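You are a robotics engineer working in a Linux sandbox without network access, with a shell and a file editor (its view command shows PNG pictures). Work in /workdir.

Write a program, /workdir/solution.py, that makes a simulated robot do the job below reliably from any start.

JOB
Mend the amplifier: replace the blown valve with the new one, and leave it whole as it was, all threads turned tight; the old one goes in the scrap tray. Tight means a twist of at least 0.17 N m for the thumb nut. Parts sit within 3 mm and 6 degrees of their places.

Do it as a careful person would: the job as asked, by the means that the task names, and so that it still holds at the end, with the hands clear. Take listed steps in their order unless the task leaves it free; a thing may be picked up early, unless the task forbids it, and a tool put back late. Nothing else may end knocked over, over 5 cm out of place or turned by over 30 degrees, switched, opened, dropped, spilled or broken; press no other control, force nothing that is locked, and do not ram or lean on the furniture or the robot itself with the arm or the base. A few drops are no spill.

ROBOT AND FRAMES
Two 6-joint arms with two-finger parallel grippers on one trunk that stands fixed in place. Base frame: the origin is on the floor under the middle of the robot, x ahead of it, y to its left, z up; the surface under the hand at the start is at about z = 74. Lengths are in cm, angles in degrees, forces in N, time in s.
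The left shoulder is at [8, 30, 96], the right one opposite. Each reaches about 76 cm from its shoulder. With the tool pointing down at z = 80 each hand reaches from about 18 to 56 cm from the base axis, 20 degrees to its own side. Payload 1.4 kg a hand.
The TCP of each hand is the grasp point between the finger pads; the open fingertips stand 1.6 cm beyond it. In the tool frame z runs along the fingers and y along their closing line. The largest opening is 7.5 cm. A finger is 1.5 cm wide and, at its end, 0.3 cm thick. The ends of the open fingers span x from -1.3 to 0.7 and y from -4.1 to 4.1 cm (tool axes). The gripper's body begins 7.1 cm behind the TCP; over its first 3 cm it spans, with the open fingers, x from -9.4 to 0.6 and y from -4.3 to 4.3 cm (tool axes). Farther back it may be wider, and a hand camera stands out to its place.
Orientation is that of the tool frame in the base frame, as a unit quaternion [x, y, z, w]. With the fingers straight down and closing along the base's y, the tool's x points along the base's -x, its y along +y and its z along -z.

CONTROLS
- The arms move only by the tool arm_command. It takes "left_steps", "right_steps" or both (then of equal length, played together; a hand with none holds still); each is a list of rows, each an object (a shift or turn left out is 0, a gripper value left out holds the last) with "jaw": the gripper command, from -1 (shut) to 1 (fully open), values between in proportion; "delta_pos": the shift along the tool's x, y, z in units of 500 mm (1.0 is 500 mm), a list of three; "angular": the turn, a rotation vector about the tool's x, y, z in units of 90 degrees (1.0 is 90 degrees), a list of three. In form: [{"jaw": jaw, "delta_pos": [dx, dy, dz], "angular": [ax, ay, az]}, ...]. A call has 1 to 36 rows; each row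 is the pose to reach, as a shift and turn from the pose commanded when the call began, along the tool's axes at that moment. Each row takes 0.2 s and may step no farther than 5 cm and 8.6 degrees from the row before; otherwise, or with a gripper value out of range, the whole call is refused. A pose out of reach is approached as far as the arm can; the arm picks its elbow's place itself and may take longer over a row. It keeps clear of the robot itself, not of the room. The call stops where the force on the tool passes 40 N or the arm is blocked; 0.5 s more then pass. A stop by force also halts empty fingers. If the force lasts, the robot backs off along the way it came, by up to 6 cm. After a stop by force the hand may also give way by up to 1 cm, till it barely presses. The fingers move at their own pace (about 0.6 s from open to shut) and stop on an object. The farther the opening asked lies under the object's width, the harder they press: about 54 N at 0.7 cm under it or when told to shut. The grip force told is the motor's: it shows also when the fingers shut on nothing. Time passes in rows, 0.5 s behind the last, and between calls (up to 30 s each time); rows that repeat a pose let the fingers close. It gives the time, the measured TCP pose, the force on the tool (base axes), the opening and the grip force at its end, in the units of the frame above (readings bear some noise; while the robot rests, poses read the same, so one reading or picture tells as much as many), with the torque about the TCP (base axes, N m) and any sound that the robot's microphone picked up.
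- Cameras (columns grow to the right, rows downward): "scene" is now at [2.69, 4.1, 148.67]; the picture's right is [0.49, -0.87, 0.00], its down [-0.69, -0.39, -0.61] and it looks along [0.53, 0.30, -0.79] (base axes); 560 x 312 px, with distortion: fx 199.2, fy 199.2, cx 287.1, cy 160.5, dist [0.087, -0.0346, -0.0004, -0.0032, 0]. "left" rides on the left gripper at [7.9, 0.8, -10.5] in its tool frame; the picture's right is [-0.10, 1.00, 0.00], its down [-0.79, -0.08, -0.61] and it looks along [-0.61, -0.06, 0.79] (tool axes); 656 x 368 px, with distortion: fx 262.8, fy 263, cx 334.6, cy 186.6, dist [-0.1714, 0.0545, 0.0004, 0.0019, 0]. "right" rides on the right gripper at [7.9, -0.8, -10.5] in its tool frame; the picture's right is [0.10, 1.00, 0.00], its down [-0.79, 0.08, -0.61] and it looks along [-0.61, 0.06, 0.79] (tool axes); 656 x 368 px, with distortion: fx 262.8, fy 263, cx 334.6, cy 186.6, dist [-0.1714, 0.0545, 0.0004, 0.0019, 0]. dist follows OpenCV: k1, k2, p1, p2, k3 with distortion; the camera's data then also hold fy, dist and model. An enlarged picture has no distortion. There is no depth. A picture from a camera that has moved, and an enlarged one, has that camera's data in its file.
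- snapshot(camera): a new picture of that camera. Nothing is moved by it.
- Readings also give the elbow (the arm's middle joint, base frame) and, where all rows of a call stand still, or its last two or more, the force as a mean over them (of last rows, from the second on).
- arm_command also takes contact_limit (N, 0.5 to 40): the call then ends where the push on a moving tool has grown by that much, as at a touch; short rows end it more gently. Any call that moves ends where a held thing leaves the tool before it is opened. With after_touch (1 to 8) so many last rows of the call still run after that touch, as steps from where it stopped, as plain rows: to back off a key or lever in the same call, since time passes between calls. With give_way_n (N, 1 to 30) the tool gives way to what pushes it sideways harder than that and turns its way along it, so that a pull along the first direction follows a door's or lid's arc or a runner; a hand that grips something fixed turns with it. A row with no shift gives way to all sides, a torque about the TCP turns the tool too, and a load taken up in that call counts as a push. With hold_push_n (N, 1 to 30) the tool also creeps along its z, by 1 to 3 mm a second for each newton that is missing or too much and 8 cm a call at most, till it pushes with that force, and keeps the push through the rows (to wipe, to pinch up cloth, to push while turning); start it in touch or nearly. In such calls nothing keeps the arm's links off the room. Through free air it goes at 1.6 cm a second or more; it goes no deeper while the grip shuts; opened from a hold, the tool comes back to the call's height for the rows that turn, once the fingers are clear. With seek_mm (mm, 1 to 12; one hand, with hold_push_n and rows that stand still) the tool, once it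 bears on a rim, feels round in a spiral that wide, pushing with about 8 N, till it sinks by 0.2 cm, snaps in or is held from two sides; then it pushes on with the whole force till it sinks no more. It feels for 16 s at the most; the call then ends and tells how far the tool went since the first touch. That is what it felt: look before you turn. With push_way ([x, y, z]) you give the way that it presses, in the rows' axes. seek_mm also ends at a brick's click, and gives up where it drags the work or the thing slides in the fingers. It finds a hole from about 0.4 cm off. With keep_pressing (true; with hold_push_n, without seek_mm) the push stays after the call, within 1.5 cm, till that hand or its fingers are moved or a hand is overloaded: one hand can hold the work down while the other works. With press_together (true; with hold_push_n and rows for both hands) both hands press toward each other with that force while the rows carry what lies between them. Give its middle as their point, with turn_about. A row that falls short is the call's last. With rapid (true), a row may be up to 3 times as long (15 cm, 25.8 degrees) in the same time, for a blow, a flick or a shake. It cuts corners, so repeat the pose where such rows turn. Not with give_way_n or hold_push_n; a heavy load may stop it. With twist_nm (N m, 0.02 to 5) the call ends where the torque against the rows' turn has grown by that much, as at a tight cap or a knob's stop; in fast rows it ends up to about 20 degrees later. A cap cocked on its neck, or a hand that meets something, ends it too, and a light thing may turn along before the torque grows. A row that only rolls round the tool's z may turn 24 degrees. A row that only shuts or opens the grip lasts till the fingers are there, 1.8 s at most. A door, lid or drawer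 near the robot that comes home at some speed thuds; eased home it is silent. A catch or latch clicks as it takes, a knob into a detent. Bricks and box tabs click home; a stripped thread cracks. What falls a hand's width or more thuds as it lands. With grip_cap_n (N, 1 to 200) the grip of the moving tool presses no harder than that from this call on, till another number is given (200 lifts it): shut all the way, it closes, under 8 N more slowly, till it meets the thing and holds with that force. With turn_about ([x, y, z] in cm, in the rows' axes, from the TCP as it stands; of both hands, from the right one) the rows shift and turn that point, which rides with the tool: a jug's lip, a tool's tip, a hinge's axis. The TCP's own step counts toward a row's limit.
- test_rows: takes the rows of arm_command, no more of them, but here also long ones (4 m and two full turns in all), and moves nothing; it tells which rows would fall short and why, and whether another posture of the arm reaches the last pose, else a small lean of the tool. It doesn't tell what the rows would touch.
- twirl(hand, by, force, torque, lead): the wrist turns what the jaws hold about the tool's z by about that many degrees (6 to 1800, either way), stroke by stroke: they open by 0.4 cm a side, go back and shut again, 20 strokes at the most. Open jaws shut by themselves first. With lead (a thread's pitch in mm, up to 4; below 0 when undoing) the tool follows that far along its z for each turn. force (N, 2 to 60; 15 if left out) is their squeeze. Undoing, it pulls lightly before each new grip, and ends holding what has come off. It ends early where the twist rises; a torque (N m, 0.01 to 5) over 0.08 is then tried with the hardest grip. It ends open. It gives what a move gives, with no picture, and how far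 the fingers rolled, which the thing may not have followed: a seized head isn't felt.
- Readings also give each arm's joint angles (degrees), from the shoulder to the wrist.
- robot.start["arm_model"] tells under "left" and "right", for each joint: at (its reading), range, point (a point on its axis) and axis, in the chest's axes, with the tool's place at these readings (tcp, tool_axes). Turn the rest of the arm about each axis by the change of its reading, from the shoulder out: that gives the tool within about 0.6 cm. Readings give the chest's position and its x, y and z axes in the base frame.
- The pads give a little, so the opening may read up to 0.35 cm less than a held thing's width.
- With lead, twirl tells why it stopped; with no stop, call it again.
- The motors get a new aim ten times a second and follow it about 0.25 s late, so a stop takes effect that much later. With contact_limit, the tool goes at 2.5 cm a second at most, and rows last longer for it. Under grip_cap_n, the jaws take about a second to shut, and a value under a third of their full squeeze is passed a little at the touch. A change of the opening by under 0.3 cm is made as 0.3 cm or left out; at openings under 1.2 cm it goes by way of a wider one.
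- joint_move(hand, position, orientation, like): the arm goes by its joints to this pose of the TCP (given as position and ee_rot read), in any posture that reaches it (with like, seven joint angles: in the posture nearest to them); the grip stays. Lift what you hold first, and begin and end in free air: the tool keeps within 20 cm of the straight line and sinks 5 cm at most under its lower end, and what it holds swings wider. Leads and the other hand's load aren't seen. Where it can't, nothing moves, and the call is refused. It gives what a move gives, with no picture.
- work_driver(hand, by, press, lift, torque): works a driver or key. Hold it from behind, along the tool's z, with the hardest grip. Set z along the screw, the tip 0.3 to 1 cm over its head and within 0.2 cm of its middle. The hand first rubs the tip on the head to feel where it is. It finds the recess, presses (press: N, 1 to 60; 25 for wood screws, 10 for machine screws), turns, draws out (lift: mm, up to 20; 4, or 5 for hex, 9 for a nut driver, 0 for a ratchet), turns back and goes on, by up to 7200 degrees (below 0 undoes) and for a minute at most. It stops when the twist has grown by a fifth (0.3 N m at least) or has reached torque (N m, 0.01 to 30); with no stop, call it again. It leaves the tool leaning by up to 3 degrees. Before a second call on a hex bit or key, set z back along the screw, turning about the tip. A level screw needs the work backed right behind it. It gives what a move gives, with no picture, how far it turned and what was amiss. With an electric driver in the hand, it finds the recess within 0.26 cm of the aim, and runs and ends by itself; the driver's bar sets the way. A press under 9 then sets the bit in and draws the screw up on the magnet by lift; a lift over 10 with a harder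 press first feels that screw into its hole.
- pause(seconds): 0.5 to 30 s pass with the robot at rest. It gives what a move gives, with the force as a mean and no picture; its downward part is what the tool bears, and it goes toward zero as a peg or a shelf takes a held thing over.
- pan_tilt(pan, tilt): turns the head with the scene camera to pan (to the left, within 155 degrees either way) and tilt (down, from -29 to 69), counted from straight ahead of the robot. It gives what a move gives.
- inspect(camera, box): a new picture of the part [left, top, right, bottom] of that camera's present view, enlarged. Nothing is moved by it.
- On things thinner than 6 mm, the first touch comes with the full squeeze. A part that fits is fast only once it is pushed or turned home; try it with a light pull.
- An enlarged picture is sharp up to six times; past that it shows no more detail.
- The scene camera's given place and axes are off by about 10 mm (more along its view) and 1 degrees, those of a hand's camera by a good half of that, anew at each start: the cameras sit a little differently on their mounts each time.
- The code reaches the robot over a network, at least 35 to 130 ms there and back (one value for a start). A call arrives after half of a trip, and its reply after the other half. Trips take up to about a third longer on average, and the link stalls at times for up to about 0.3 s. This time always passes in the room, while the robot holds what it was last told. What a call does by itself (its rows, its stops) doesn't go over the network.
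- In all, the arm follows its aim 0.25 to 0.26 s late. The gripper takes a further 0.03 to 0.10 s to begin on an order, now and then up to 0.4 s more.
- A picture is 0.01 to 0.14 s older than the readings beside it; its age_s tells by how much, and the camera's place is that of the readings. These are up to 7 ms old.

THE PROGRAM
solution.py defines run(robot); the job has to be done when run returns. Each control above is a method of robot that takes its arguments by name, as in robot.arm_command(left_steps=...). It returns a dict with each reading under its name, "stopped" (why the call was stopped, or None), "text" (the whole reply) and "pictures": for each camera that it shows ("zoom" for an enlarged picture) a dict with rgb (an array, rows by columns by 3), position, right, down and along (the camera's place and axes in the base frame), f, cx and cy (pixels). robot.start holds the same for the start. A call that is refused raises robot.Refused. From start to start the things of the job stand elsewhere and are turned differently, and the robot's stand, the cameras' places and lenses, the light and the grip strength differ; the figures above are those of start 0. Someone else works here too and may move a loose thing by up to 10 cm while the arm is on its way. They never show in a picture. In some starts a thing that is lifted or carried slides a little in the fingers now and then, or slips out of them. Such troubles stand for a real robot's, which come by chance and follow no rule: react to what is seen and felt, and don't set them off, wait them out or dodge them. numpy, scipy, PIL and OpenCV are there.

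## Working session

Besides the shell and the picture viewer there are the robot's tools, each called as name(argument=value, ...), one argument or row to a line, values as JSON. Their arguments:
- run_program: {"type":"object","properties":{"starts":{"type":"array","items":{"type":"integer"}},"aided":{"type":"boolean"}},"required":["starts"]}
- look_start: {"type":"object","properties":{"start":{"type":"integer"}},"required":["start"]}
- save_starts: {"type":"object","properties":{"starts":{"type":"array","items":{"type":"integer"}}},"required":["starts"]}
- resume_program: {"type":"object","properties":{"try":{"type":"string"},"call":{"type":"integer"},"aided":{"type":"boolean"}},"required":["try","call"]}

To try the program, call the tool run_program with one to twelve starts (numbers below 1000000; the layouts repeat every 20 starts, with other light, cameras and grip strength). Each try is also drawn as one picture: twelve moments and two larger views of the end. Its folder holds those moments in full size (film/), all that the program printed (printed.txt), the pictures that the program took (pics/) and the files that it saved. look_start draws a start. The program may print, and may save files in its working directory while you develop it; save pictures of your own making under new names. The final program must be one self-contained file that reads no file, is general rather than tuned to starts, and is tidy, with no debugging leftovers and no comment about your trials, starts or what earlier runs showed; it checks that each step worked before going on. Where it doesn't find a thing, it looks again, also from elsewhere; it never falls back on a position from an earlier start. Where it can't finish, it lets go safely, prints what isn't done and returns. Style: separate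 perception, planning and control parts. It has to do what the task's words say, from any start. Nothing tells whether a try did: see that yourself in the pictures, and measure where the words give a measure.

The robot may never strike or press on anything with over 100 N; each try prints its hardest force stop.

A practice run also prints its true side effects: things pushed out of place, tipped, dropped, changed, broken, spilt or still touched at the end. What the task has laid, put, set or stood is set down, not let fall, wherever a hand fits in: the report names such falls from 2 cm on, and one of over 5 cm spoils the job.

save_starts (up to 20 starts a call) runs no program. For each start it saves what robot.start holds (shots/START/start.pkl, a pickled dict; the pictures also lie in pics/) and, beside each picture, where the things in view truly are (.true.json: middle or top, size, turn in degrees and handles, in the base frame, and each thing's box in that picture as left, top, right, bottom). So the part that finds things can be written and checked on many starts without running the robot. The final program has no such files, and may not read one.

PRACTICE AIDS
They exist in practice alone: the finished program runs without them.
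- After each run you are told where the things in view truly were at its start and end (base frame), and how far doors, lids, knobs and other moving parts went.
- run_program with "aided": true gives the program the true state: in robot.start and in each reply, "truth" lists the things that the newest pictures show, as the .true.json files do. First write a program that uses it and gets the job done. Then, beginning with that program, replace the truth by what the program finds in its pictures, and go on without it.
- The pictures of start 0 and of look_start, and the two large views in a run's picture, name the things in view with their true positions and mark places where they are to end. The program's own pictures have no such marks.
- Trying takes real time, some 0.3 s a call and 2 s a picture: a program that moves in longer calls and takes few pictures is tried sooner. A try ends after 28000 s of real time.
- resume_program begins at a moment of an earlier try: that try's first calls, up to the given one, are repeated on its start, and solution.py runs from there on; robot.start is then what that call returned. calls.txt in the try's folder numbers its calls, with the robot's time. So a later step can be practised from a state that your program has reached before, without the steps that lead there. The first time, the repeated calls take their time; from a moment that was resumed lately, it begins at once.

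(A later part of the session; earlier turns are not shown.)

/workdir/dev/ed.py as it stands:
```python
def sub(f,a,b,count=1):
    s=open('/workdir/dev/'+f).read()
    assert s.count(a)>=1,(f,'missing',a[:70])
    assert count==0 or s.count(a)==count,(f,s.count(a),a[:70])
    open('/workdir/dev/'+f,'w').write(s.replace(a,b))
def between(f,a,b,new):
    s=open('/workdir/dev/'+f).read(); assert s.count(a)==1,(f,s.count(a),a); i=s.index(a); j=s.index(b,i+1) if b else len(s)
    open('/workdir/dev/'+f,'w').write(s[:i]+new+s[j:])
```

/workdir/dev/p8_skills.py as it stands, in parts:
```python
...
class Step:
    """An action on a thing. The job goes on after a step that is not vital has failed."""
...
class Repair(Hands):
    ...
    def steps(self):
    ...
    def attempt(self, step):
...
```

```bash
cd /workdir/dev; wc -l p*.py; cat mk.py; cat p8_skills.py
```

```text
   142 p0_geometry.py
    60 p1_arm.py
   437 p2_fit.py
   258 p2b_search.py
   137 p3_models.py
   118 p4_calib.py
   194 p5_control.py
   368 p6_world.py
   723 p7_plan.py
   896 p8_skills.py
    28 pl1.py
    26 pl2.py
    28 pl2b.py
    14 pl3.py
  3429 total
#!/usr/bin/env python3
"""mk.py final | mk.py dev [last=N] [patience=N] [resume=RUN:STEP] [extra.py]"""
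import sys,pickle,zlib,base64,glob,os
os.chdir('/workdir/dev')
MODS='p0_geometry p1_arm p2_fit p3_models p2b_search p4_calib p6_world p7_plan p5_control p8_skills'.split()
def source(): return ''.join(open(m+'.py').read() for m in MODS)
if __name__=='__main__':
    s=source()
    if sys.argv[1]=='dev':
        s+=open('hooks.py').read()
        for a in sys.argv[2:]:
            if a.endswith('.py'): s+='\n'+open(a).read(); continue
            k,v=a.split('=')
            if k=='resume':
                r,st=v.split(':'); d=glob.glob('/workdir/runs/%s*'%r)[0]; S=pickle.load(open(d+'/log.pkl','rb'))[2][int(st)]
                s+='\nRESUME=%r\n'%base64.b64encode(zlib.compress(pickle.dumps(S))).decode(); print('resume',os.path.basename(d),'call',S[1])
            else: s+='\n%s=%s\n'%(k.upper(),v)
    open('../solution.py','w').write(s); exec(compile(s,'solution.py','exec'),{'__name__':'__main__'}); os.system('date')


# =============================================================================
# Control: moving about and looking
# =============================================================================

def required(plan, purpose):
    if plan is None:
        raise Trouble(f"found no way to {purpose}")
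    return plan


class Lookout:
    """Moves the arms through free air and keeps the world up to date from pictures."""

    def __init__(self, rig):
        self.rig, self.arms, self.calibration = rig, rig.arms, rig.calibration
        self.world = World(rig.calibration, rig.arms)
        self.planner = Planner(self.world)

    def travel(self, arm, goal, opening=None, room=2.4):
        path = self.planner.route(arm, goal, max(arm.opening, opening or 0), room)
        arm.droop = np.zeros(6)
        arm.follow(required(path, f"move the {arm.hand} hand there"), step=2.4 if self.world.load(arm) else 4.8,
                   opening=opening)

    def rest(self, arm, room=3.5):
        if gap(arm.pose, self.planner.rest_pose(arm.hand))[0] > 4:
            self.travel(arm, self.planner.rest_pose(arm.hand), room=room)

    def rest_arms(self):
        for arm in self.arms.values():
            self.rest(arm)

    def engage(self, hand):
        """A hand's arm, with the other arm out of its way."""
        self.rest(self.arms[other_hand(hand)])
        return self.arms[hand]

    def picture_of(self, camera, thing, pose=None, margin=8):
        corners = corners_of(self.world.shape(thing))
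        return self.rig.picture(camera, apply(thing.pose if pose is None else pose, corners), margin)

    def measure_mount(self, arm):
        """Find where a hand's camera sits from how it sees the fingers at different openings."""
        fit, good = None, 0
        for opening in (7.5, 3.0, 5.0, 4.0):
            if abs(arm.opening - opening) > 0.3:
                arm.play([arm.aim] * 2, opening)
            view = self.rig.picture(arm.hand, apply(arm.pose, [(1, -6, -4), (1, 6, -4), (0, 0, 3)]))
            latest = self.world.fit_fingers(view, fit)
            if latest.support > 0.6:
                fit, good = latest, good + 1
            if good == 2:
                break
        if fit:
            self.calibration.mount[arm.hand] = inverse(fit.pose) @ CAMERA_MOUNT[arm.hand]

    def calibrate(self, arm):
        """Learn an arm's errors by looking at the amplifier from several sides."""
        target, good = apply(self.world.chassis.pose, (0, 2, 11)), 0
        for tool in self.planner.viewpoints(arm.hand, target, (24, 30, 37, 45), 6, 6):
            self.travel(arm, tool, Arm.OPEN, room=5.5)
            view = self.picture_of(arm.hand, self.world.chassis)
            if self.world.observe_amplifier(view):
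                good += 1
            elif self.world.relearn_arm(view):
                good = 1
            if good == 3:
                return
        if not good:
            raise Trouble(f"the {arm.hand} hand's camera does not find the amplifier")

    def sight_amplifier(self, camera):
        return self.world.observe_amplifier(self.picture_of(camera, self.world.chassis))

    def need_amplifier(self, arm):
        """Look at the amplifier from a hand, and from the head if that fails."""
        view = self.picture_of(arm.hand, self.world.chassis)
        if not self.world.observe_amplifier(view):
            if not self.sight_amplifier("scene"):
                raise Trouble("the amplifier is not where it was")
            self.world.relearn_arm(view)

    def sight(self, thing, *cameras):
        """Correct the place of a thing on the table, or look for it if someone has moved it."""
        likely = None
        for camera in cameras:
            fit = self.world.fit_resting(self.picture_of(camera, thing, margin=25), thing, thing.pose, 0.6, 4)
            if fit.amount > 25 and fit.support > thing.sure:
                thing.put(fit.pose)
                return
            if fit.amount > 25 and fit.support > 0.52 and np.linalg.norm(thing.middle(fit.pose) - thing.middle()) < 1.2:
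                likely = fit
        thing.lose()
        self.find_in(self.rig.picture(cameras[0]), thing)
        if likely and not thing.known:
            thing.put(likely.pose)
        if not thing.known:
            raise Trouble(f"the {thing.name} is not where it was")

    def seems_moved(self, camera, thing):
        """Whether a picture speaks against the place of a thing on the table."""
        fit = self.world.fit_resting(self.picture_of(camera, thing, margin=25), thing, thing.pose, 0.6, 4)
        return fit.amount > 25 and (fit.support < 0.45 or np.linalg.norm(thing.middle(fit.pose) - thing.middle()) > 0.6)

    def sight_load(self, arm, thing):
        """Correct where a thing sits in the hand."""
        view = self.picture_of(arm.hand, thing, margin=25)
        fit = self.world.fit_gripped(view, thing, 0.25, 2.5)
        if fit.support < 0.75:
            wide = self.world.fit_gripped(view, thing, 0.8, 12)
            fit = wide if wide.support > fit.support + 0.1 else fit
        if fit.support > 0.5:
            thing.put(fit.pose, arm)

    def nearest_free_arms(self, target):
        arms = [arm for arm in self.arms.values() if self.world.load(arm) is None]
        return sorted(arms, key=lambda arm: np.linalg.norm(target - arm_base(arm.hand)))

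    def hand_views(self, target, distances, room, count):
        """Bring a camera to some places from which it sees a point. Yields its hand at each."""
        places = ((arm, tool) for arm in self.nearest_free_arms(target)
                  for tool in self.planner.viewpoints(arm.hand, target, distances, room, min(count, 2)))
        for arm, tool in itertools.islice(places, count):
            self.travel(self.engage(arm.hand), tool, Arm.OPEN, room=room - 0.8)
            yield arm.hand

    def outlooks(self):
        """Views of the table: from the head, then from the hands, around the amplifier first."""
        yield self.rig.overview(0.0)
        self.rest_arms()
        for pan in (25.0, -25.0):
            yield self.rig.overview(pan)
        if self.world.chassis.known:
            around = apply(self.world.chassis.pose, [(0, 14, 0), (-15, 4, 0), (15, 4, 0)])
            for target in [*around, *np.column_stack(combinations((40, 65), (0, 25, -25), TABLE))]:
                for hand in self.hand_views(target, (32, 38, 45), 5, 1):
                    yield self.rig.picture(hand)

    def find_near(self, camera, thing, guess):
        """Find out whether, and how, a thing lies near a pose."""
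        view, amplifier = self.picture_of(camera, thing, guess, margin=14), thing is self.world.chassis
        fit = self.world.recognise(view, thing, guess, 2.5)
        thing.known = False
        if fit and amplifier:
            self.calibration.place_amplifier(fit.pose)
            thing.known = self.world.observe_amplifier(view)
        elif fit:
            thing.found_at(fit.pose)
            doubtful = len(thing.slopes) > 1 or fit.support < thing.sure + 0.1
            if doubtful and np.linalg.norm(thing.middle() - view.pose[:3, 3]) > 36:
                self.look_closely(thing)

    def look_closely(self, thing):
        """Check with a hand's camera on a thing that was made out from afar."""
        for hand in self.hand_views(thing.middle(), (20, 25, 31), 3.2, 3):
            self.find_near(hand, thing, thing.pose)
            if thing.known:
                return
        thing.lose()
        self.rest_arms()

    def find_on_seat(self, camera, part):
        """Find out whether a part that was last near its seat sits there, or has stuck over it."""
        world = self.world
        if part.seat is None or part.offset is None or not world.chassis.known:
            return
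        seat = world.chassis.pose @ part.seat
        if np.linalg.norm((part.pose - seat)[:2, 3]) > 4:
            return
        fit = world.fit_seated(self.picture_of(camera, part, seat, 20), part)
        if fit.support < 0.7 or fit.amount < 20:
            part.lose()
        elif not world.near_seat(part, fit.pose, 1.0 if part in world.nuts else 0.6):
            part.put(fit.pose)
        elif not world.fitted(part):
            part.put(seat, world.chassis)

    def find_in(self, view, thing):
        """Look at the likeliest places in a view for a lost thing."""
        self.find_on_seat(view.camera, thing)
        for guess in [] if thing.known else self.world.guesses(view, thing):
            self.find_near(view.camera, thing, guess)
            if thing.known:
                return

    def find_fallen(self, thing):
        """Look from several sides for a thing that may lean on something near where it was lost."""
        target = np.r_[thing.middle()[:2], TABLE + 6]
        self.rig.overview(float(np.clip(bearing(target), -30, 30)))
        around = target + np.column_stack(combinations((-18, 18), (-18, 18), (-6, 12)))
        clues = [self.world.clues(self.rig.picture("scene", around), thing)]
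        for hand in self.hand_views(target, (33, 39, 45), 6, 2):
            clues.append(self.world.clues(self.rig.picture(hand), thing))
        fit = self.world.recognise_fallen(clues, thing)
        if fit:
            thing.found_at(fit.pose)

    def survey(self, needed, optional=()):
        """Find the things that are lost, and map the table."""
        for number, view in enumerate(self.outlooks()):
            if number == 0 and self.world.chassis.known:
                self.world.chassis.known = self.sight_amplifier("scene")
            for thing in [*needed, *optional] if number == 0 else needed:
                if not thing.known:
                    self.find_in(self.rig.place_view(view), thing)
                if not thing.known and number == 2 and thing in self.world.large_parts and thing.offset is not None:
                    self.find_fallen(thing)
            if all(thing.known for thing in needed):
                self.rest_arms()
                self.world.map_table(self.rig.overview(0.0))
                return
        raise Trouble("cannot find the " + " and the ".join(thing.name for thing in needed if not thing.known))

    def locate(self, thing):
        """See to it that a loose thing is known, and lies level with what bears it."""
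        if thing.carrier is None:
            if not thing.known:
                self.survey([self.world.chassis, thing])
            thing.put(raised(thing.pose, thing.floor(thing.pose) - thing.bottom(thing.pose)))


# =============================================================================
# Control: handling the parts
# =============================================================================

class Fitting:
    """A gripped part on its way down to its seat. `aside` and heights count from that seat."""

    def __init__(self, lookout, arm, part, pose):
        self.lookout, self.arm, self.part = lookout, arm, part
        self.chassis, self.handling = lookout.world.chassis, part.handling
        self.seat = inverse(self.chassis.pose) @ pose
        self.aside, self.guided = np.zeros(2), False

    def tool(self, height, offset=(0, 0), spin=0.0):
        return (self.chassis.pose @ shift(*(self.aside + offset), height) @ self.seat @ turn_z(spin)
                @ inverse(self.part.offset))

    def place(self):
        x, y, height = (inverse(self.chassis.pose) @ self.part.pose)[:3, 3] - self.seat[:3, 3]
        return np.array([x, y]), height

    def go(self, height, step):
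        """Aim for a height. Returns whether the part gets down to it."""
        self.arm.move(self.tool(height), step=step, rest=1)
        return self.place()[1] < height + 0.6

    def line_up(self, height):
        """Come to a height from above, so that the joints trail as they will farther down."""
        for _ in range(3):
            self.go(height + (0.5 if self.guided else 1.3), 0.7)
            if self.guided:
                return
            if self.go(height, 0.45):
                self.arm.trim(self.tool(height), 0.6)
            if np.linalg.norm(self.place()[0] - self.aside) < self.handling.capture:
                return

    def wiggle(self, height, size, phase=0):
        """Slide and turn the part to and fro across its place while it bears down lightly."""
        angles, spin = np.radians(144 * np.arange(10) + 50 * phase), (5 if self.guided else 3) * size
        tools = [self.tool(height, size * np.array([np.cos(angle), np.sin(angle)]), spin * ((n + phase) % 3 - 1))
                 for n, angle in enumerate(angles)] + [self.tool(height)]
        self.arm.follow([tool for tool in tools for _ in range(2)])

    def lower(self, goal, enough):
        """Go down in short steps toward a height, till the part is below `enough`."""
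        search, misses, height = HoleSearch(self.aside, self.handling.capture), 0, self.place()[1]
        while True:
            start, height = self.place()[0], max(height - 1.4, goal)
            free = self.go(height, 0.35 if misses or height < 1.5 else 0.7)
            at, reached = self.place()
            if not self.guided and (free and goal > 0.5 or reached > self.handling.lift - 1.5):
                self.arm.trim(self.tool(height), 0.6)
                free = True
            if not free and enough < reached < self.handling.slides and misses % 2 == 0:
                self.guided = reached < self.handling.catches[0] - 0.5
                size = min(1.0, 0.5 + 0.12 * misses) if self.guided else min(0.7, 0.35 + 0.1 * misses)
                self.wiggle(reached - (0.45 if self.guided else 0.7), size, misses // 2)
                at, settled = self.place()
                self.guided = settled < self.handling.catches[0] - 0.35
< truncated lines 317-578 >
... it snaps in, or at least withstands a light pull."""
        tool, foot, self.rig.sounds = arm.pose, part.pose[:3, 3], ""
        arm.close(40)
        for force in (12, 21, 27, 32, 36):
            arm.push(tool, foot, force)
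            if "snap" in self.rig.sounds:
                break
        arm.push(tool, foot, 0)
        if "snap" not in self.rig.sounds:
            tool = arm.pose
            arm.push(tool, foot, -5)
            risen = arm.pose[2, 3] - tool[2, 3]
            arm.push(tool, foot, 3)
            if risen > 0.3:
                raise Trouble(f"the {part.name} did not snap in")

    def check_seated(self, arm, part):
        """See that a part sits on its seat."""
        self.need_amplifier(arm)
        fit = self.world.fit_seated(self.picture_of(arm.hand, part, margin=20), part)
        if fit.support < 0.5 or not self.world.near_seat(part, fit.pose, 0.6):
            part.lose()
            raise Trouble(f"the {part.name} does not sit right")


# =============================================================================
# Control: turning a thumb nut
# =============================================================================

class Wrench:
    """A hand at a thumb nut. Spins count counter-clockwise, in the nut's seat frame."""

    PITCH, FREE = 0.1, 0.6
    FIRM, TIGHT = 200, 0.3

    def __init__(self, arm, chassis, nut, grasp, low, high):
        self.arm, self.chassis, self.nut = arm, chassis, nut
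        self.handling = nut.handling
        self.grasp, self.low, self.high = self.handling.grasps[grasp], low, high
        self.middle = self.spin = (low + high) / 2
        self.height = 0.0

    def nut_pose(self, spin=None):
        return self.chassis.pose @ raised(self.nut.seat, self.height) @ turn_z(self.spin if spin is None else spin)

    def tool(self):
        return self.nut_pose() @ self.grasp

    def advance(self, spin, threaded):
        self.height = np.clip(self.height + threaded * self.PITCH * (spin - self.spin) / 360, 0, self.FREE)
        self.spin = spin

    def sweep(self, end, threaded, pull=0.0, step=24):
        """Motor poses for a turn to a spin, following the thread or not."""
        aims, count = [], max(1, int(np.ceil(abs(end - self.spin) / step)))
        for spin in np.linspace(self.spin, end, count + 1)[1:]:
            self.advance(spin, threaded)
            aims.append(self.arm.aim_for(raised(self.tool(), pull)))
        return aims

    def wind_back(self, spin):
        """Open the fingers and turn them to a spin."""
        self.arm.open(self.handling.opening - 0.1)
        self.arm.droop /= 2
        self.arm.play(self.sweep(spin, False), rapid=True)
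        self.arm.settle(self.tool(), PINCH, 0.15, 3.0, tries=1)
        self.arm.settle(self.tool(), PINCH, 0.4, 5.0, tries=3)

    def stroke(self, end, force, pull=0.0, step=24, **options):
        """Grip the nut and turn it toward a spin. Returns the number of turns, and whether it got there."""
        arm, start = self.arm, self.spin
        aims = [arm.aim] * 2 + self.sweep(end, True, pull, step)
        free = arm.play(aims, 0, rapid=True, grip_cap_n=force, **options)
        if not free:
            x_axis = (inverse(self.nut_pose((start + end) / 2)) @ arm.pose @ inverse(self.grasp))[:3, 0]
            self.advance((start + end) / 2 + bearing(x_axis), True)
        self.nut.put(self.nut_pose(), self.chassis)
        if not arm.grips(self.handling.width):
            raise Trouble("the fingers lost the thumb nut")
        return abs(self.spin - start) / 360, free

    def comes_off(self):
        """Pull lightly, and take the nut away if it follows."""
        self.arm.move(raised(self.tool(), 2.0), step=0.5, rest=1)
        if self.arm.pose[2, 3] < self.tool()[2, 3] + 0.9:
            self.arm.move(raised(self.tool(), 0.2), step=0.5)
            return False
        self.arm.play(self.sweep(self.middle, False, pull=2.2), rapid=True)
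        self.arm.move(raised(self.tool(), HOVER), step=1.2)
        self.nut.put(self.arm.pose @ inverse(self.grasp), self.arm)
        return True

    def is_tight(self):
        """Whether a short, slow turn from a fresh and firm grip meets the twist of a tight nut."""
        self.wind_back(min(self.middle + 36, self.high))
        self.arm.play(self.sweep(self.spin - 6, False))
        self.arm.close(self.FIRM)
        return not self.stroke(max(self.spin - 60, self.low), self.FIRM, step=6, twist_nm=self.TIGHT)[1]


# =============================================================================
# The job
# =============================================================================

@dataclass
class Step:
    """An action on a thing. The job goes on after a step that is not vital has failed."""

    label: str
    action: object
    thing: Thing = None
    vital: bool = True


class Repair(Hands):
    """The steps of the job. Each goes on from whatever state its thing is in."""

    def __init__(self, rig):
        super().__init__(rig)
        self.holds = {}

    def steps(self):
        world = self.world
        yield Step("finding the parts", self.prepare)
        for part in world.covers:
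            yield Step(f"taking off the {part.name}", self.take_off, part)
            yield Step(f"picking up the {part.name}", self.stand_up, part, vital=part not in world.nuts)
        for nut in world.nuts:
            yield Step("picking up the thumb nut", self.stand_up, nut, vital=False)
        yield Step("scrapping the blown valve", self.scrap, world.old_valve)
        for part in (world.new_valve, world.shield, world.bar, world.cage):
            yield Step(f"fitting the {part.name}", self.fit_part, part)
        for nut in sorted(world.nuts[::-1], key=lambda one: not one.known):
            yield Step("tightening a thumb nut", self.fit_nut, nut)
        yield Step("checking the amplifier", self.finish)

    def wake(self):
        """Raise the hands from wherever they start, and move them out of the head's view."""
        for arm in self.arms.values():
            rises = np.arange(0, 12.1, 2)
            in_reach = self.calibration.margin(arm.hand, raised(arm.pose, rises)) > 0
            arm.move(raised(arm.pose, rises[in_reach].max(initial=0)))
            self.measure_mount(arm)
            self.rest(arm)

    def prepare(self, _):
        world = self.world
        self.wake()
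        self.survey([world.chassis])
        for arm in self.arms.values():
            self.calibrate(self.engage(arm.hand))
        self.rest_arms()
        self.survey([world.chassis, world.tray, world.new_valve], [world.stand])
        self.planner.choose_cage_handling()
        self.planner.allot_spots()

    def wrench_for(self, nut, hold=None):
        hold, low, high = required(self.planner.strokes(nut, hold), "turn the thumb nut")
        wrench = Wrench(self.arms[hold.hand], self.world.chassis, nut, hold.grasp, low, high)
        if self.world.fitted(nut):
            wrench.height = nut.offset[2, 3] - nut.seat[2, 3]
            if not any(self.grasp(nut, hold, wrench.nut_pose()) for _ in range(2)):
                raise Trouble("the amplifier has moved")
        return wrench

    def unscrew(self, nut):
        wrench = self.wrench_for(nut)
        arm, turns = wrench.arm, wrench.height / wrench.PITCH
        if turns == 0:
            self.learn_bias(arm, nut)
        for count in itertools.count():
            if count:
                wrench.wind_back(wrench.low)
            if count % 5 == 1:
                self.sight_amplifier(arm.hand)
            last = turns + (wrench.high - wrench.spin) / 360 > 5.7
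            turns += wrench.stroke(wrench.high, wrench.FIRM if count < 2 else 30, pull=0.7 * last)[0]
            if last and wrench.comes_off():
                return
            if turns > 12:
                raise Trouble("the thumb nut does not come off")

    def take_off(self, part):
        if part.carrier is None:
            return
        if part in self.world.nuts and self.world.fitted(part):
            self.unscrew(part)
        if part not in self.planner.spots or self.planner.transfer(part, self.planner.spot(part)) is None:
            self.planner.allot_spots()
        arm, pose = self.bring(part, lambda: required(self.planner.spot(part), f"put the {part.name} aside"))
        self.holds[part] = Hold(arm.hand, part.grasp)
        self.travel(arm, raised(pose @ inverse(part.offset), HOVER))
        self.sight_load(arm, part)
        self.set_down(arm, part, pose)
        self.sight(part, arm.hand)

    def stand_up(self, part):
        """See to it that a part that may have fallen stands upright on the table."""
        for _ in range(7):
            self.locate(part)
            if part.carrier is None and part.stands_on_table():
                return
            if self.world.fitted(part):
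                self.take_off(part)
            else:
                self.rescue(part)
        raise Trouble(f"the {part.name} does not stand up")

    def scrap(self, valve):
        tray = self.world.tray
        self.locate(tray)
        for _ in range(3):
            arm, pose = self.bring(valve, self.planner.in_tray)
            in_tray, before = inverse(tray.pose) @ pose, tray.pose
            self.travel(arm, raised(pose @ inverse(valve.offset), HOVER))
            self.sight_load(arm, valve)
            self.sight(tray, arm.hand, "scene")
            if (np.array(gap(before, tray.pose)) < (1.5, 8)).all():
                break
        else:
            raise Trouble("the scrap tray does not stay in its place")
        self.set_down(arm, valve, tray.pose @ in_tray)
        self.rest(arm)
        if not self.world.tray_is_filled(self.picture_of("scene", tray)):
            valve.lose()
            raise Trouble("the blown valve is not in the tray")
        self.world.things.remove(valve)

    def fit_part(self, part):
        handling, arm = part.handling, None
        if not self.world.fitted(part):
            place = self.planner.socket if part is self.world.new_valve else lambda: self.planner.seat(part)
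            arm, pose = self.bring(part, place, self.holds.get(part))
            self.mate(arm, part, pose)
            if handling.snaps and angle_between(arm.pose[:3, 2], -UP) > 33:
                self.release(arm, part, self.world.chassis)
                arm = None
        if handling.snaps:
            while arm is None:
                hold, pose = required(self.planner.pressing(part), f"press the {part.name} home")
                arm = self.arms[hold.hand] if self.grasp(part, hold, pose) else None
            self.press_home(arm, part)
        if arm:
            self.release(arm, part, self.world.chassis)
            self.check_seated(arm, part)

    def screw_down(self, wrench):
        """Turn a nut till it is tight. Returns False if it jams early or never gets there."""
        left = wrench.height / wrench.PITCH - wrench.stroke(wrench.low, 15, pull=-0.25, twist_nm=0.3)[0]
        for count in range(70):
            wrench.wind_back(wrench.high)
            if count % 5 == 0:
                self.sight_amplifier(wrench.arm.hand)
            turns, free = wrench.stroke(wrench.low, 30, pull=-0.25, twist_nm=0.15)
            left -= turns
            if not free and all(wrench.is_tight() for _ in range(3)):
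                return left < 2
            if left < -5:
                break
        return False

    def fit_nut(self, nut):
        if self.world.fitted(nut):
            wrench = self.wrench_for(nut)
        else:
            arm, _ = self.bring(nut, lambda: self.planner.stud(nut), self.holds.get(nut))
            wrench = self.wrench_for(nut, Hold(arm.hand, nut.grasp))
            self.mate(arm, nut, wrench.nut_pose(), wrench.FREE)
            wrench.height = wrench.FREE
        tight = self.screw_down(wrench)
        self.release(wrench.arm, nut, self.world.chassis)
        if not tight:
            self.unscrew(nut)
            raise Trouble("the thumb nut did not run down its thread")
        nut.offset = nut.seat

    def finish(self, _):
        self.rest_arms()
        self.rig.overview(0.0)
        if not self.sight_amplifier("scene"):
            raise Trouble("the amplifier does not look as it did")

    def back_off(self):
        """Note what has slipped, open the hands that carry nothing, and get them into free air."""
        self.rig.call("pause", seconds=1.0)
        for arm in self.arms.values():
            thing = self.world.load(arm)
            if thing and not arm.grips(thing.handling.width, 1.1):
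                thing.lose()
            if self.world.load(arm) is None and arm.reading("gripper_force") > 4:
                with suppress(Trouble):
                    arm.relax()
                arm.open(min(Arm.OPEN, max(arm.opening + 1.3, 3.5)))
        for arm in sorted(self.arms.values(), key=lambda one: self.world.load(one) is not None):
            arm.move(self.planner.way_out(arm), step=1.0)
            if self.world.load(arm) is None:
                self.rest(arm)

    def recover(self, thing):
        """After a trouble, look at everything afresh."""
        self.back_off()
        world = self.world
        if thing and not thing.known:
            self.rig.overview(0.0)
            self.find_on_seat("scene", thing)
        lost = [one for one in world.things if not one.known and one.carrier is None and one is not world.stand]
        self.survey([world.chassis], lost)
        if thing and world.fitted(thing):
            self.find_on_seat("scene", thing)
        self.planner.choose_cage_handling()
        self.planner.spots.clear()

    def give_up(self):
        """Put down what is in the hands, if there is a way, and move them clear."""
        for action in (self.back_off, self.put_down, self.back_off):
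            try:
                action()
            except SETBACKS as trouble:
                print(f"While letting go: {trouble}.")

    def put_down(self):
        for arm in self.arms.values():
            thing = self.world.load(arm)
            if thing in self.world.covers:
                self.take_off(thing)
            elif thing:
                self.scrap(thing)

    def attempt(self, step):
        for count in range(6 if step.vital else 3):
            try:
                if count:
                    self.recover(step.thing)
                step.action(step.thing)
                return True
            except SETBACKS as trouble:
                print(f"While {step.label}: {trouble}.")
        self.give_up()
        return False

    def run(self):
        """Returns the labels of the steps that are not done."""
        steps = self.steps()
        for step in steps:
            if not self.attempt(step) and step.vital:
                return [one.label for one in (step, *steps) if one.vital]
        return []


def run(robot):
    undone = Repair(Rig(robot)).run()
    print("Not done: " + "; ".join(undone) + "." if undone else "The amplifier is mended.")
```

```bash
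cd /workdir/dev; sed -n 315,582p p8_skills.py
```

```text
                self.sight(thing, arm.hand)
            tool = thing.pose @ grasp
            if ((np.array(gap(planned, tool)) > (1.6, 7)).any() or gap(hover, arm.pose)[0] > 2
                    or self.calibration.margin(arm.hand, tool) < 1.5):
                return None
            if gap(before, tool)[0] < 0.5:
                break
            arm.move(backed_off(tool, HOVER - 1), step=1)
        return tool

    def reach_round(self, arm, thing, planned, opening):
        """Put open fingers round a thing at a tool pose. Returns False if that has to be planned anew."""
        grasp = inverse(thing.pose) @ planned
        self.travel(self.engage(arm.hand), backed_off(planned, HOVER), opening)
        for trusted in (self.world.fitted(thing), True):
            tool = self.aim_from_above(arm, thing, grasp, planned)
            if tool is None:
                return False
            arm.move(backed_off(tool, 2.5), step=1.2)
            arm.settle(backed_off(tool, 2.5), PINCH, 0.2, 1.5, tries=2)
            if trusted or not self.seems_moved(arm.hand, thing):
                break
            arm.move(backed_off(tool, HOVER), step=1.2)
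        arm.move(tool, step=0.8)
        if gap(arm.pose, tool)[0] > 0.9:
            raise Trouble(f"something keeps the fingers from the {thing.name}")
        arm.settle(tool, PINCH, 0.1, 1.0, tries=3)
        return True

    def pinch(self, arm, thing, tool, opening, askew=0.0):
        """Reach round a thing and grip it. It may be wider than usual between the fingers by twice `askew`."""
        try:
            if not self.reach_round(arm, thing, tool, opening):
                return False
            arm.close(thing.handling.force)
            if not arm.grips(thing.handling.width + askew, 0.5 + askew):
                raise Trouble(f"the fingers missed the {thing.name}")
        except Trouble:
            self.world.snags.append(tool)
            raise
        return True

    def grasp(self, thing, hold, pose):
        """Take hold of a thing, at a pose that differs from its own by a spin at most."""
        arm, tool = self.arms[hold.hand], pose @ thing.handling.grasps[hold.grasp]
        thing.put(pose, thing.carrier)
        if not self.pinch(arm, thing, tool, self.planner.opening(arm.hand, thing, tool)):
            return False
        thing.grasp = hold.grasp
        return True

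    def roll_nearer(self, valve, rake):
        """Lay shut fingers on a valve and draw them back. It rolls along half as far as they go."""
        arm, planned = self.engage(rake.hand), rake.tool
        self.travel(arm, raised(planned, HOVER), 0)
        self.sight(valve, arm.hand)
        rake = self.planner.rake(valve)
        if rake is None or (np.array(gap(planned, rake.tool)) > (3.5, 25)).any():
            return
        arm.move(raised(rake.tool, 1.5), step=0.8)
        arm.settle(raised(rake.tool, 1.5), FINGERTIP, 0.3, 3, tries=2)
        arm.droop += arm.give(rake.tool, apply(rake.tool, FINGERTIP), 2.0)
        arm.move(rake.tool, step=0.4, rest=2)
        start = apply(arm.pose, FINGERTIP)
        beyond = min((start - valve.middle()) @ rake.out, 3.0)
        arm.move(shift(-2 * max(beyond - 0.3, 0) * rake.out) @ rake.tool, step=0.25, rest=2)
        valve.put(shift((apply(arm.pose, FINGERTIP) - start) @ rake.out / 2 * rake.out) @ valve.pose)
        arm.droop = np.zeros(6)
        arm.move(raised(arm.pose, HOVER), step=0.6)
        self.sight(valve, arm.hand)

    def rescue(self, thing):
        """Take a thing just as it lies, or as it sits in the hand, and leave it handier."""
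        plan = self.planner.rescue(thing)
        if thing.handling is VALVE_HANDLING and thing.carrier is None and (plan is None or plan[0].cost > 68):
            rake = self.planner.rake(thing)
            if rake:
                self.roll_nearer(thing, rake)
                return
        if plan is None and thing.carrier is None:
            thing.lose()
        rescue, pose = required(plan, f"get at the {thing.name}")
        arm, height = self.arms[rescue.hand], clearing(self.world, thing)
        if thing.carrier is None:
            if not self.pinch(arm, thing, rescue.tool, rescue.opening, askew=0.3):
                return
            thing.put(arm.pose @ inverse(rescue.grasp), arm)
            thing.grasp, thing.bias, arm.droop = None, np.eye(4), np.zeros(6)
            self.raise_clear(arm, thing, arm.pose, height)
        self.travel(arm, raised(pose @ inverse(thing.offset), HOVER))
        self.sight_load(arm, thing)
        self.set_down(arm, thing, raised(pose, TABLE + 0.3 - thing.bottom(pose)))
        if len(thing.slopes) > 1:
            self.look_closely(thing)
        if not thing.known:
            raise Trouble(f"the {thing.name} has rolled away")

    def learn_bias(self, arm, part):
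        """A gripped part on its seat is at a known place, which shows how its fit errs."""
        part.bias = np.eye(4)
        if self.sight_amplifier(arm.hand):
            fit = self.world.fit_gripped(self.picture_of(arm.hand, part, margin=25), part, 0.25, 2.5)
            if fit.support > 0.6 and np.linalg.norm(part.middle(fit.pose) - part.middle()) < 0.6:
                part.bias = inverse(arm.pose) @ fit.pose @ inverse(part.pose) @ arm.pose

    def take_over(self, arm, thing, pose=None):
        """Note that a thing now rides with a hand, whose pads have centred and squared it."""
        grasp = shift(-PINCH) @ inverse(thing.handling.grasps[thing.grasp])
        slip = shift(-PINCH) @ inverse(arm.pose) @ (thing.pose if pose is None else pose) @ inverse(grasp)
        x, _, z, _, swing, _ = to_twist(slip)
        thing.put(arm.pose @ shift(PINCH) @ from_twist([x, 0, z, 0, swing, 0]) @ grasp, arm)

    def raise_clear(self, arm, thing, tool, height):
        """Raise a gripped thing in stages to a height over a tool pose. If it sticks, leave it."""
        for rise in (*np.arange(2.5, height - 1, 3), height):
            arm.move(raised(tool, max(rise, arm.pose[2, 3] - tool[2, 3])), step=1.2 if rise > 3 else 0.6)
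            if arm.pose[2, 3] < tool[2, 3] + rise - 3:
                arm.move(tool, step=0.6)
                self.release(arm, thing)
                thing.lose()
                raise Trouble(f"the {thing.name} sticks")
            if thing is self.world.cage and rise < 7:
                arm.trim(raised(tool, rise), 0.6)
        arm.settle(raised(tool, height), PINCH, 0.8, 5, tries=1)

    def lift(self, arm, thing):
        """Take a gripped thing straight up off the table or the amplifier."""
        tool, height = arm.pose, clearing(self.world, thing)
        arm.droop = np.zeros(6)
        if thing.handling.snaps and self.world.near_seat(thing, thing.pose, 2):
            for rise in (1.2, 2.0, 2.8, 3.6):
                arm.move(raised(tool, rise), step=0.4, rest=1)
                if arm.pose[2, 3] > tool[2, 3] + 0.4 + 0.3 * rise:
                    break
            else:
                arm.relax()
                raise Trouble(f"the {thing.name} does not come out")
        self.take_over(arm, thing, arm.pose @ inverse(tool) @ thing.pose)
        self.raise_clear(arm, thing, tool, height)
        if not arm.grips(thing.handling.width):
            raise Trouble(f"the {thing.name} did not come along")

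    def hand_over(self, valve, giving, taking):
        giver, taker = self.arms[giving.hand], self.arms[taking.hand]
        grasp, back = VALVE_HANDLING.grasps[taking.grasp], shift(0, 0, -HandOvers.BACK)
        self.sight_load(giver, valve)
        pose, spin = required(self.planner.hand_over(valve, giving, taking), f"pass the {valve.name} across")
        self.travel(giver, pose @ inverse(valve.offset))
        self.travel(taker, valve.pose @ spin @ grasp @ back, VALVE_HANDLING.opening + 0.4)
        view = self.picture_of(taker.hand, valve, margin=30)
        doubt = self.calibration.camera_doubt(view) + spread(shift(valve.middle()), 0.35, 2)
        fit = fit_body([view], valve.pose, valve.solids, doubt, self.world.surroundings(view, valve), spacing=5)
        pose = (fit.pose if fit.support > 0.6 else valve.pose) @ spin
        taker.move(pose @ grasp @ shift(0, 0, -3), step=1.2)
        taker.settle(pose @ grasp @ shift(0, 0, -3), PINCH, 0.15, 1.5, tries=2)
        taker.move(pose @ grasp, step=0.8)
        taker.settle(pose @ grasp, PINCH, 0.12, 1.5, tries=2)
        taker.close(VALVE_HANDLING.force)
        if not taker.grips(VALVE_HANDLING.width):
            raise Trouble(f"the {taker.hand} hand missed the {valve.name}")
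        valve.grasp, valve.bias = taking.grasp, np.eye(4)
        self.take_over(taker, valve, pose)
        giver.open(VALVE_HANDLING.opening)
        giver.move(giver.pose @ back, step=1.2)
        if not taker.grips(VALVE_HANDLING.width):
            raise Trouble(f"the {valve.name} slipped")

    def bring(self, thing, place, liked=None):
        """Get a thing into a hand that can put it at a place. Returns that arm and the pose."""
        for _ in range(16):
            self.locate(thing)
            usual = thing.carrier not in self.arms.values() or thing.grasp is not None
            plan = self.planner.transfer(thing, place(), liked=liked) if usual else None
            if plan is None and not self.world.fitted(thing):
                self.rescue(thing)
                continue
            arm = self.arms[required(plan, f"move the {thing.name}").holds[0].hand]
            if thing.carrier is arm and len(plan.holds) == 1:
                return self.engage(arm.hand), plan.end
            if thing.carrier is arm:
                self.hand_over(thing, *plan.holds[:2])
            elif self.grasp(thing, plan.holds[0], plan.start):
                if self.world.fitted(thing):
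                    self.learn_bias(arm, thing)
                self.lift(arm, thing)
        raise Trouble(f"cannot get the {thing.name} in hand")

    def release(self, arm, thing, carrier=None):
        """Let go of a thing where it stands and raise the hand clear of it."""
        arm.relax()
        thing.put(thing.pose, carrier)
        arm.open(thing.handling.opening)
        arm.move(backed_off(arm.pose, HOVER), step=1.2)

    def set_down(self, arm, thing, pose):
        """Lower a thing from just above its place till it is borne, and let go."""
        tool = pose @ inverse(thing.offset)
        arm.move(raised(tool, 1.2), step=1.2)
        lag = arm.pose[2, 3] - tool[2, 3] - 1.2
        if lag > 0.9:
            raise Trouble(f"something lies where the {thing.name} was to go")
        for depth in (0.55, 1.1, 1.7, 2.3):
            arm.move(raised(tool, -depth - lag), step=0.4, rest=1)
            if arm.pose[2, 3] - tool[2, 3] + depth > 0.35:
                self.release(arm, thing)
                thing.come_to_rest()
                return
        raise Trouble(f"nothing bears the {thing.name}")

    def mate(self, arm, part, pose, bottom=0.0):
        """Feel a part down onto its seat, or to `bottom` above it. The hand keeps its grip."""
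        handling, fitting = part.handling, Fitting(self, arm, part, pose)
        self.travel(arm, fitting.tool(handling.lift))
        self.need_amplifier(arm)
        self.sight_load(arm, part)
        arm.move(fitting.tool(handling.lift), step=1)
        for catch, following in zip((None, *handling.catches), (*handling.catches, None)):
            if following is None:
                fitting.lower(bottom - 0.6, (bottom + catch) / 2)
                break
            fitting.lower(following + 0.4, following + 1.0)
            if not fitting.guided and (catch is None or catch - following > 5):
                self.sight_amplifier(arm.hand)
                fitting.line_up(following + 0.4)
        if handling.slides:
            fitting.wiggle(bottom - 0.6, 0.3)
        arm.relax()
        part.put(self.world.chassis.pose @ shift(0, 0, bottom) @ fitting.seat, self.world.chassis)

    def press_home(self, arm, part):
        """Push a gripped part down till it snaps in, or at least withstands a light pull."""
        tool, foot, self.rig.sounds = arm.pose, part.pose[:3, 3], ""
        arm.close(40)
        for force in (12, 21, 27, 32, 36):
            arm.push(tool, foot, force)
            if "snap" in self.rig.sounds:
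                break
        arm.push(tool, foot, 0)
        if "snap" not in self.rig.sounds:
            tool = arm.pose
            arm.push(tool, foot, -5)
            risen = arm.pose[2, 3] - tool[2, 3]
            arm.push(tool, foot, 3)
            if risen > 0.3:
                raise Trouble(f"the {part.name} did not snap in")

    def check_seated(self, arm, part):
        """See that a part sits on its seat."""
        self.need_amplifier(arm)
        fit = self.world.fit_seated(self.picture_of(arm.hand, part, margin=20), part)
        if fit.support < 0.5 or not self.world.near_seat(part, fit.pose, 0.6):
            part.lose()
            raise Trouble(f"the {part.name} does not sit right")


# =============================================================================
# Control: turning a thumb nut
# =============================================================================

class Wrench:
    """A hand at a thumb nut. Spins count counter-clockwise, in the nut's seat frame."""

    PITCH, FREE = 0.1, 0.6
    FIRM, TIGHT = 200, 0.3

    def __init__(self, arm, chassis, nut, grasp, low, high):
        self.arm, self.chassis, self.nut = arm, chassis, nut
        self.handling = nut.handling
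```

```bash
cd /workdir; ls runs/051_start252; sed -n 440,481p runs/051_start252/trace.txt | cut -c1-200; tail -5 runs/051_start252/printed.txt; grep -n "TROUBLE" runs/050_start234/trace.txt | head -3
```

```text
calls.txt
film
film.png
log.pkl
pics
printed.txt
solution.py
trace.txt
 528  752.5     strokes(thumb nut, l0) -> (l0,330,470)  
 528  752.5     strokes(thumb nut, l1) -> (l1,330,470)  
 528  752.5     strokes(thumb nut, l2) -> (l2,330,470)  
 528  752.5     strokes(thumb nut, l3) -> (l3,330,470)  
 528  752.5     strokes(thumb nut, l4) -> (l4,330,475)  
 528  752.5     strokes(thumb nut, l5) -> (l5,325,475)  
 528  752.5     strokes(thumb nut, r0) -> None  
 528  752.5     strokes(thumb nut, r1) -> None  
 528  752.5     strokes(thumb nut, r2) -> None  
 528  752.5     strokes(thumb nut, r3) -> None  
 528  752.5     strokes(thumb nut, r4) -> None  
 528  752.5     strokes(thumb nut, r5) -> (r5,75,145)  
 528  752.5     transfer(thumb nut, .) -> l1 cost 1.1  
 528  752.5     grasp(thumb nut, l1, @[34.1  7.9 74. ])
 529  757.7       travel(left, @[33.9  8.2 80.4], 3.75) -> None  
 531  758.7         fit_resting(view531, thumb nut, @[34.1  7.9 74. ], 0.60, 4) -> fit 0.96/240  
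 531  758.7       sight(thumb nut, left) ->  thumb nut at [34.1   8.01 74.62] err [ 0.4  -0.09  0.02] tilt 0.3/0 
 535  761.8         fit_resting(view535, thumb nut, @[34.1  8.  74. ], 0.60, 4) -> fit 0.97/262  
 535  761.8       seems_moved(left, thumb nut) -> False thumb nut at [34.1   8.01 74.62] err [ 0.4  -0.09  0.02] tilt 0.3/0 
 538  765.6       close 30 width 2.38 grip 26.3
 538  765.6       -> True thumb nut at [34.1   8.01 74.62] err [ 0.4  -0.09 -0.08] tilt 0.3/0 
 538  765.6     lift(left, thumb nut)
 540  768.2       raise_clear thumb nut 4.5 lags [0.39 0.39]
 540  768.2       ->  thumb nut at [33.77  8.16 78.73] err [ 0.37 -0.14  0.03] tilt 0.8/1 
 540  768.2     strokes(thumb nut, l0) -> (l0,330,470)  
 540  768.2     strokes(thumb nut, l1) -> (l1,330,470)  
 540  768.2     strokes(thumb nut, l2) -> (l2,330,470)  
 540  768.2     strokes(thumb nut, l3) -> (l3,330,470)  
 540  768.2     strokes(thumb nut, l4) -> (l4,330,475)  
 540  768.2     strokes(thumb nut, l5) -> (l5,325,475)  
 540  768.2     strokes(thumb nut, r0) -> None  
 540  768.2     strokes(thumb nut, r1) -> None  
 540  768.2     strokes(thumb nut, r2) -> None  
 540  768.2     strokes(thumb nut, r3) -> None  
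 540  768.2     strokes(thumb nut, r4) -> None  
 540  768.2     strokes(thumb nut, r5) -> (r5,75,145)  
 540  768.2     transfer(thumb nut, .) -> l1 cost 4.6  
 540  768.2   strokes(thumb nut, l1) -> (l1,330,470)  
 540  768.2   mate(left, thumb nut, @[47.   7.8 89.9], 0.60)
 541  770.0       !! stopped: stopped in row 6 (left hand): the held thing left the tool; the commanded pose is now the measured one
 541  770.0       !! TROUBLE the left arm was stopped (stopped in row 6 (left hand): the held thing left the tool; the commanded pose is now the measured one)
 541  770.0 recover(thumb nut)
While tightening a thumb nut: cannot find the thumb nut.
While tightening a thumb nut: cannot find the thumb nut.
While tightening a thumb nut: cannot find the thumb nut.
While tightening a thumb nut: cannot find the thumb nut.
undone: ['tightening a thumb nut', 'tightening a thumb nut', 'checking the amplifier'] time 1200.7
98: 113  188.0     !! TROUBLE the left arm was stopped (stopped in row 9 (left hand): the held thing left the tool; the commanded pose is now the measured one)
211: 245  383.5     !! TROUBLE cannot find the thumb nut
308: 361  534.1     !! TROUBLE cannot find the thumb nut
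```

```bash
cd /workdir/dev; mkdir -p old/2030; cp p*_*.py old/2030/; cat > /tmp/e.py <<'EOF'
from ed import sub
f='p8_skills.py'
sub(f,'''    """An action on a thing. The job goes on after a step that is not vital has failed."""

    label: str
    action: object
    thing: Thing = None
    vital: bool = True
''','''    """An action on a thing. The job is not done without a vital step, and ends there if the rest builds on it."""

    label: str
    action: object
    thing: Thing = None
    vital: bool = True
    built_on: bool = True
''')
sub(f,'''            yield Step("tightening a thumb nut", self.fit_nut, nut)
''','''            yield Step("tightening a thumb nut", self.fit_nut, nut, built_on=False)
''')
sub(f,'''        steps = self.steps()
        for step in steps:
            if not self.attempt(step) and step.vital:
                return [one.label for one in (step, *steps) if one.vital]
        return []
''','''        steps, undone = self.steps(), []
        for step in steps:
            if not self.attempt(step) and step.vital:
                undone.append(step.label)
                if step.built_on:
                    return undone + [one.label for one in steps if one.vital]
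        return undone
''')
EOF
PYTHONPATH=. python3 /tmp/e.py; grep -n "def run" -A14 hooks.py | head -60; ./mk.py final; cd ..; awk 'length>120' solution.py | wc -l; wc solution.py; grep -n -i -E "trial|start [0-9]|run [0-9]|debug|truth|open\(\"|pickle" solution.py | head; python3 -m pyflakes solution.py 2>&1 | head
```

```text
145:def run(robot):
146-    if RESUME: robot.start.setdefault('pictures', {})
147-    J = Repair(Rig(robot)); JOB.append(J); first = 0; STATES = {}
148-    if RESUME:
149-        first, BASE[0], d = pickle.loads(zlib.decompress(base64.b64decode(RESUME))); set_state(J, d)
150-    def wrapped(i, step):
151-        def f(thing):
152-            if i not in STATES: STATES[i] = (i, len(LOG) + BASE[0], get_state(J)); note('== step', i)
153-            if sum('TROUBLE' in l for l in TRACE) > PATIENCE: raise Enough()
154-            step(thing)
155-        return f
156-    def numbered(steps=J.steps()):
157-        i = -1
158-        for s in steps:
159-            i += s.vital and not s.label.startswith('picking')
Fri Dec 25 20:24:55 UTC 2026
0
  3336  18334 165535 solution.py
python3.13: No module named pyflakes
```

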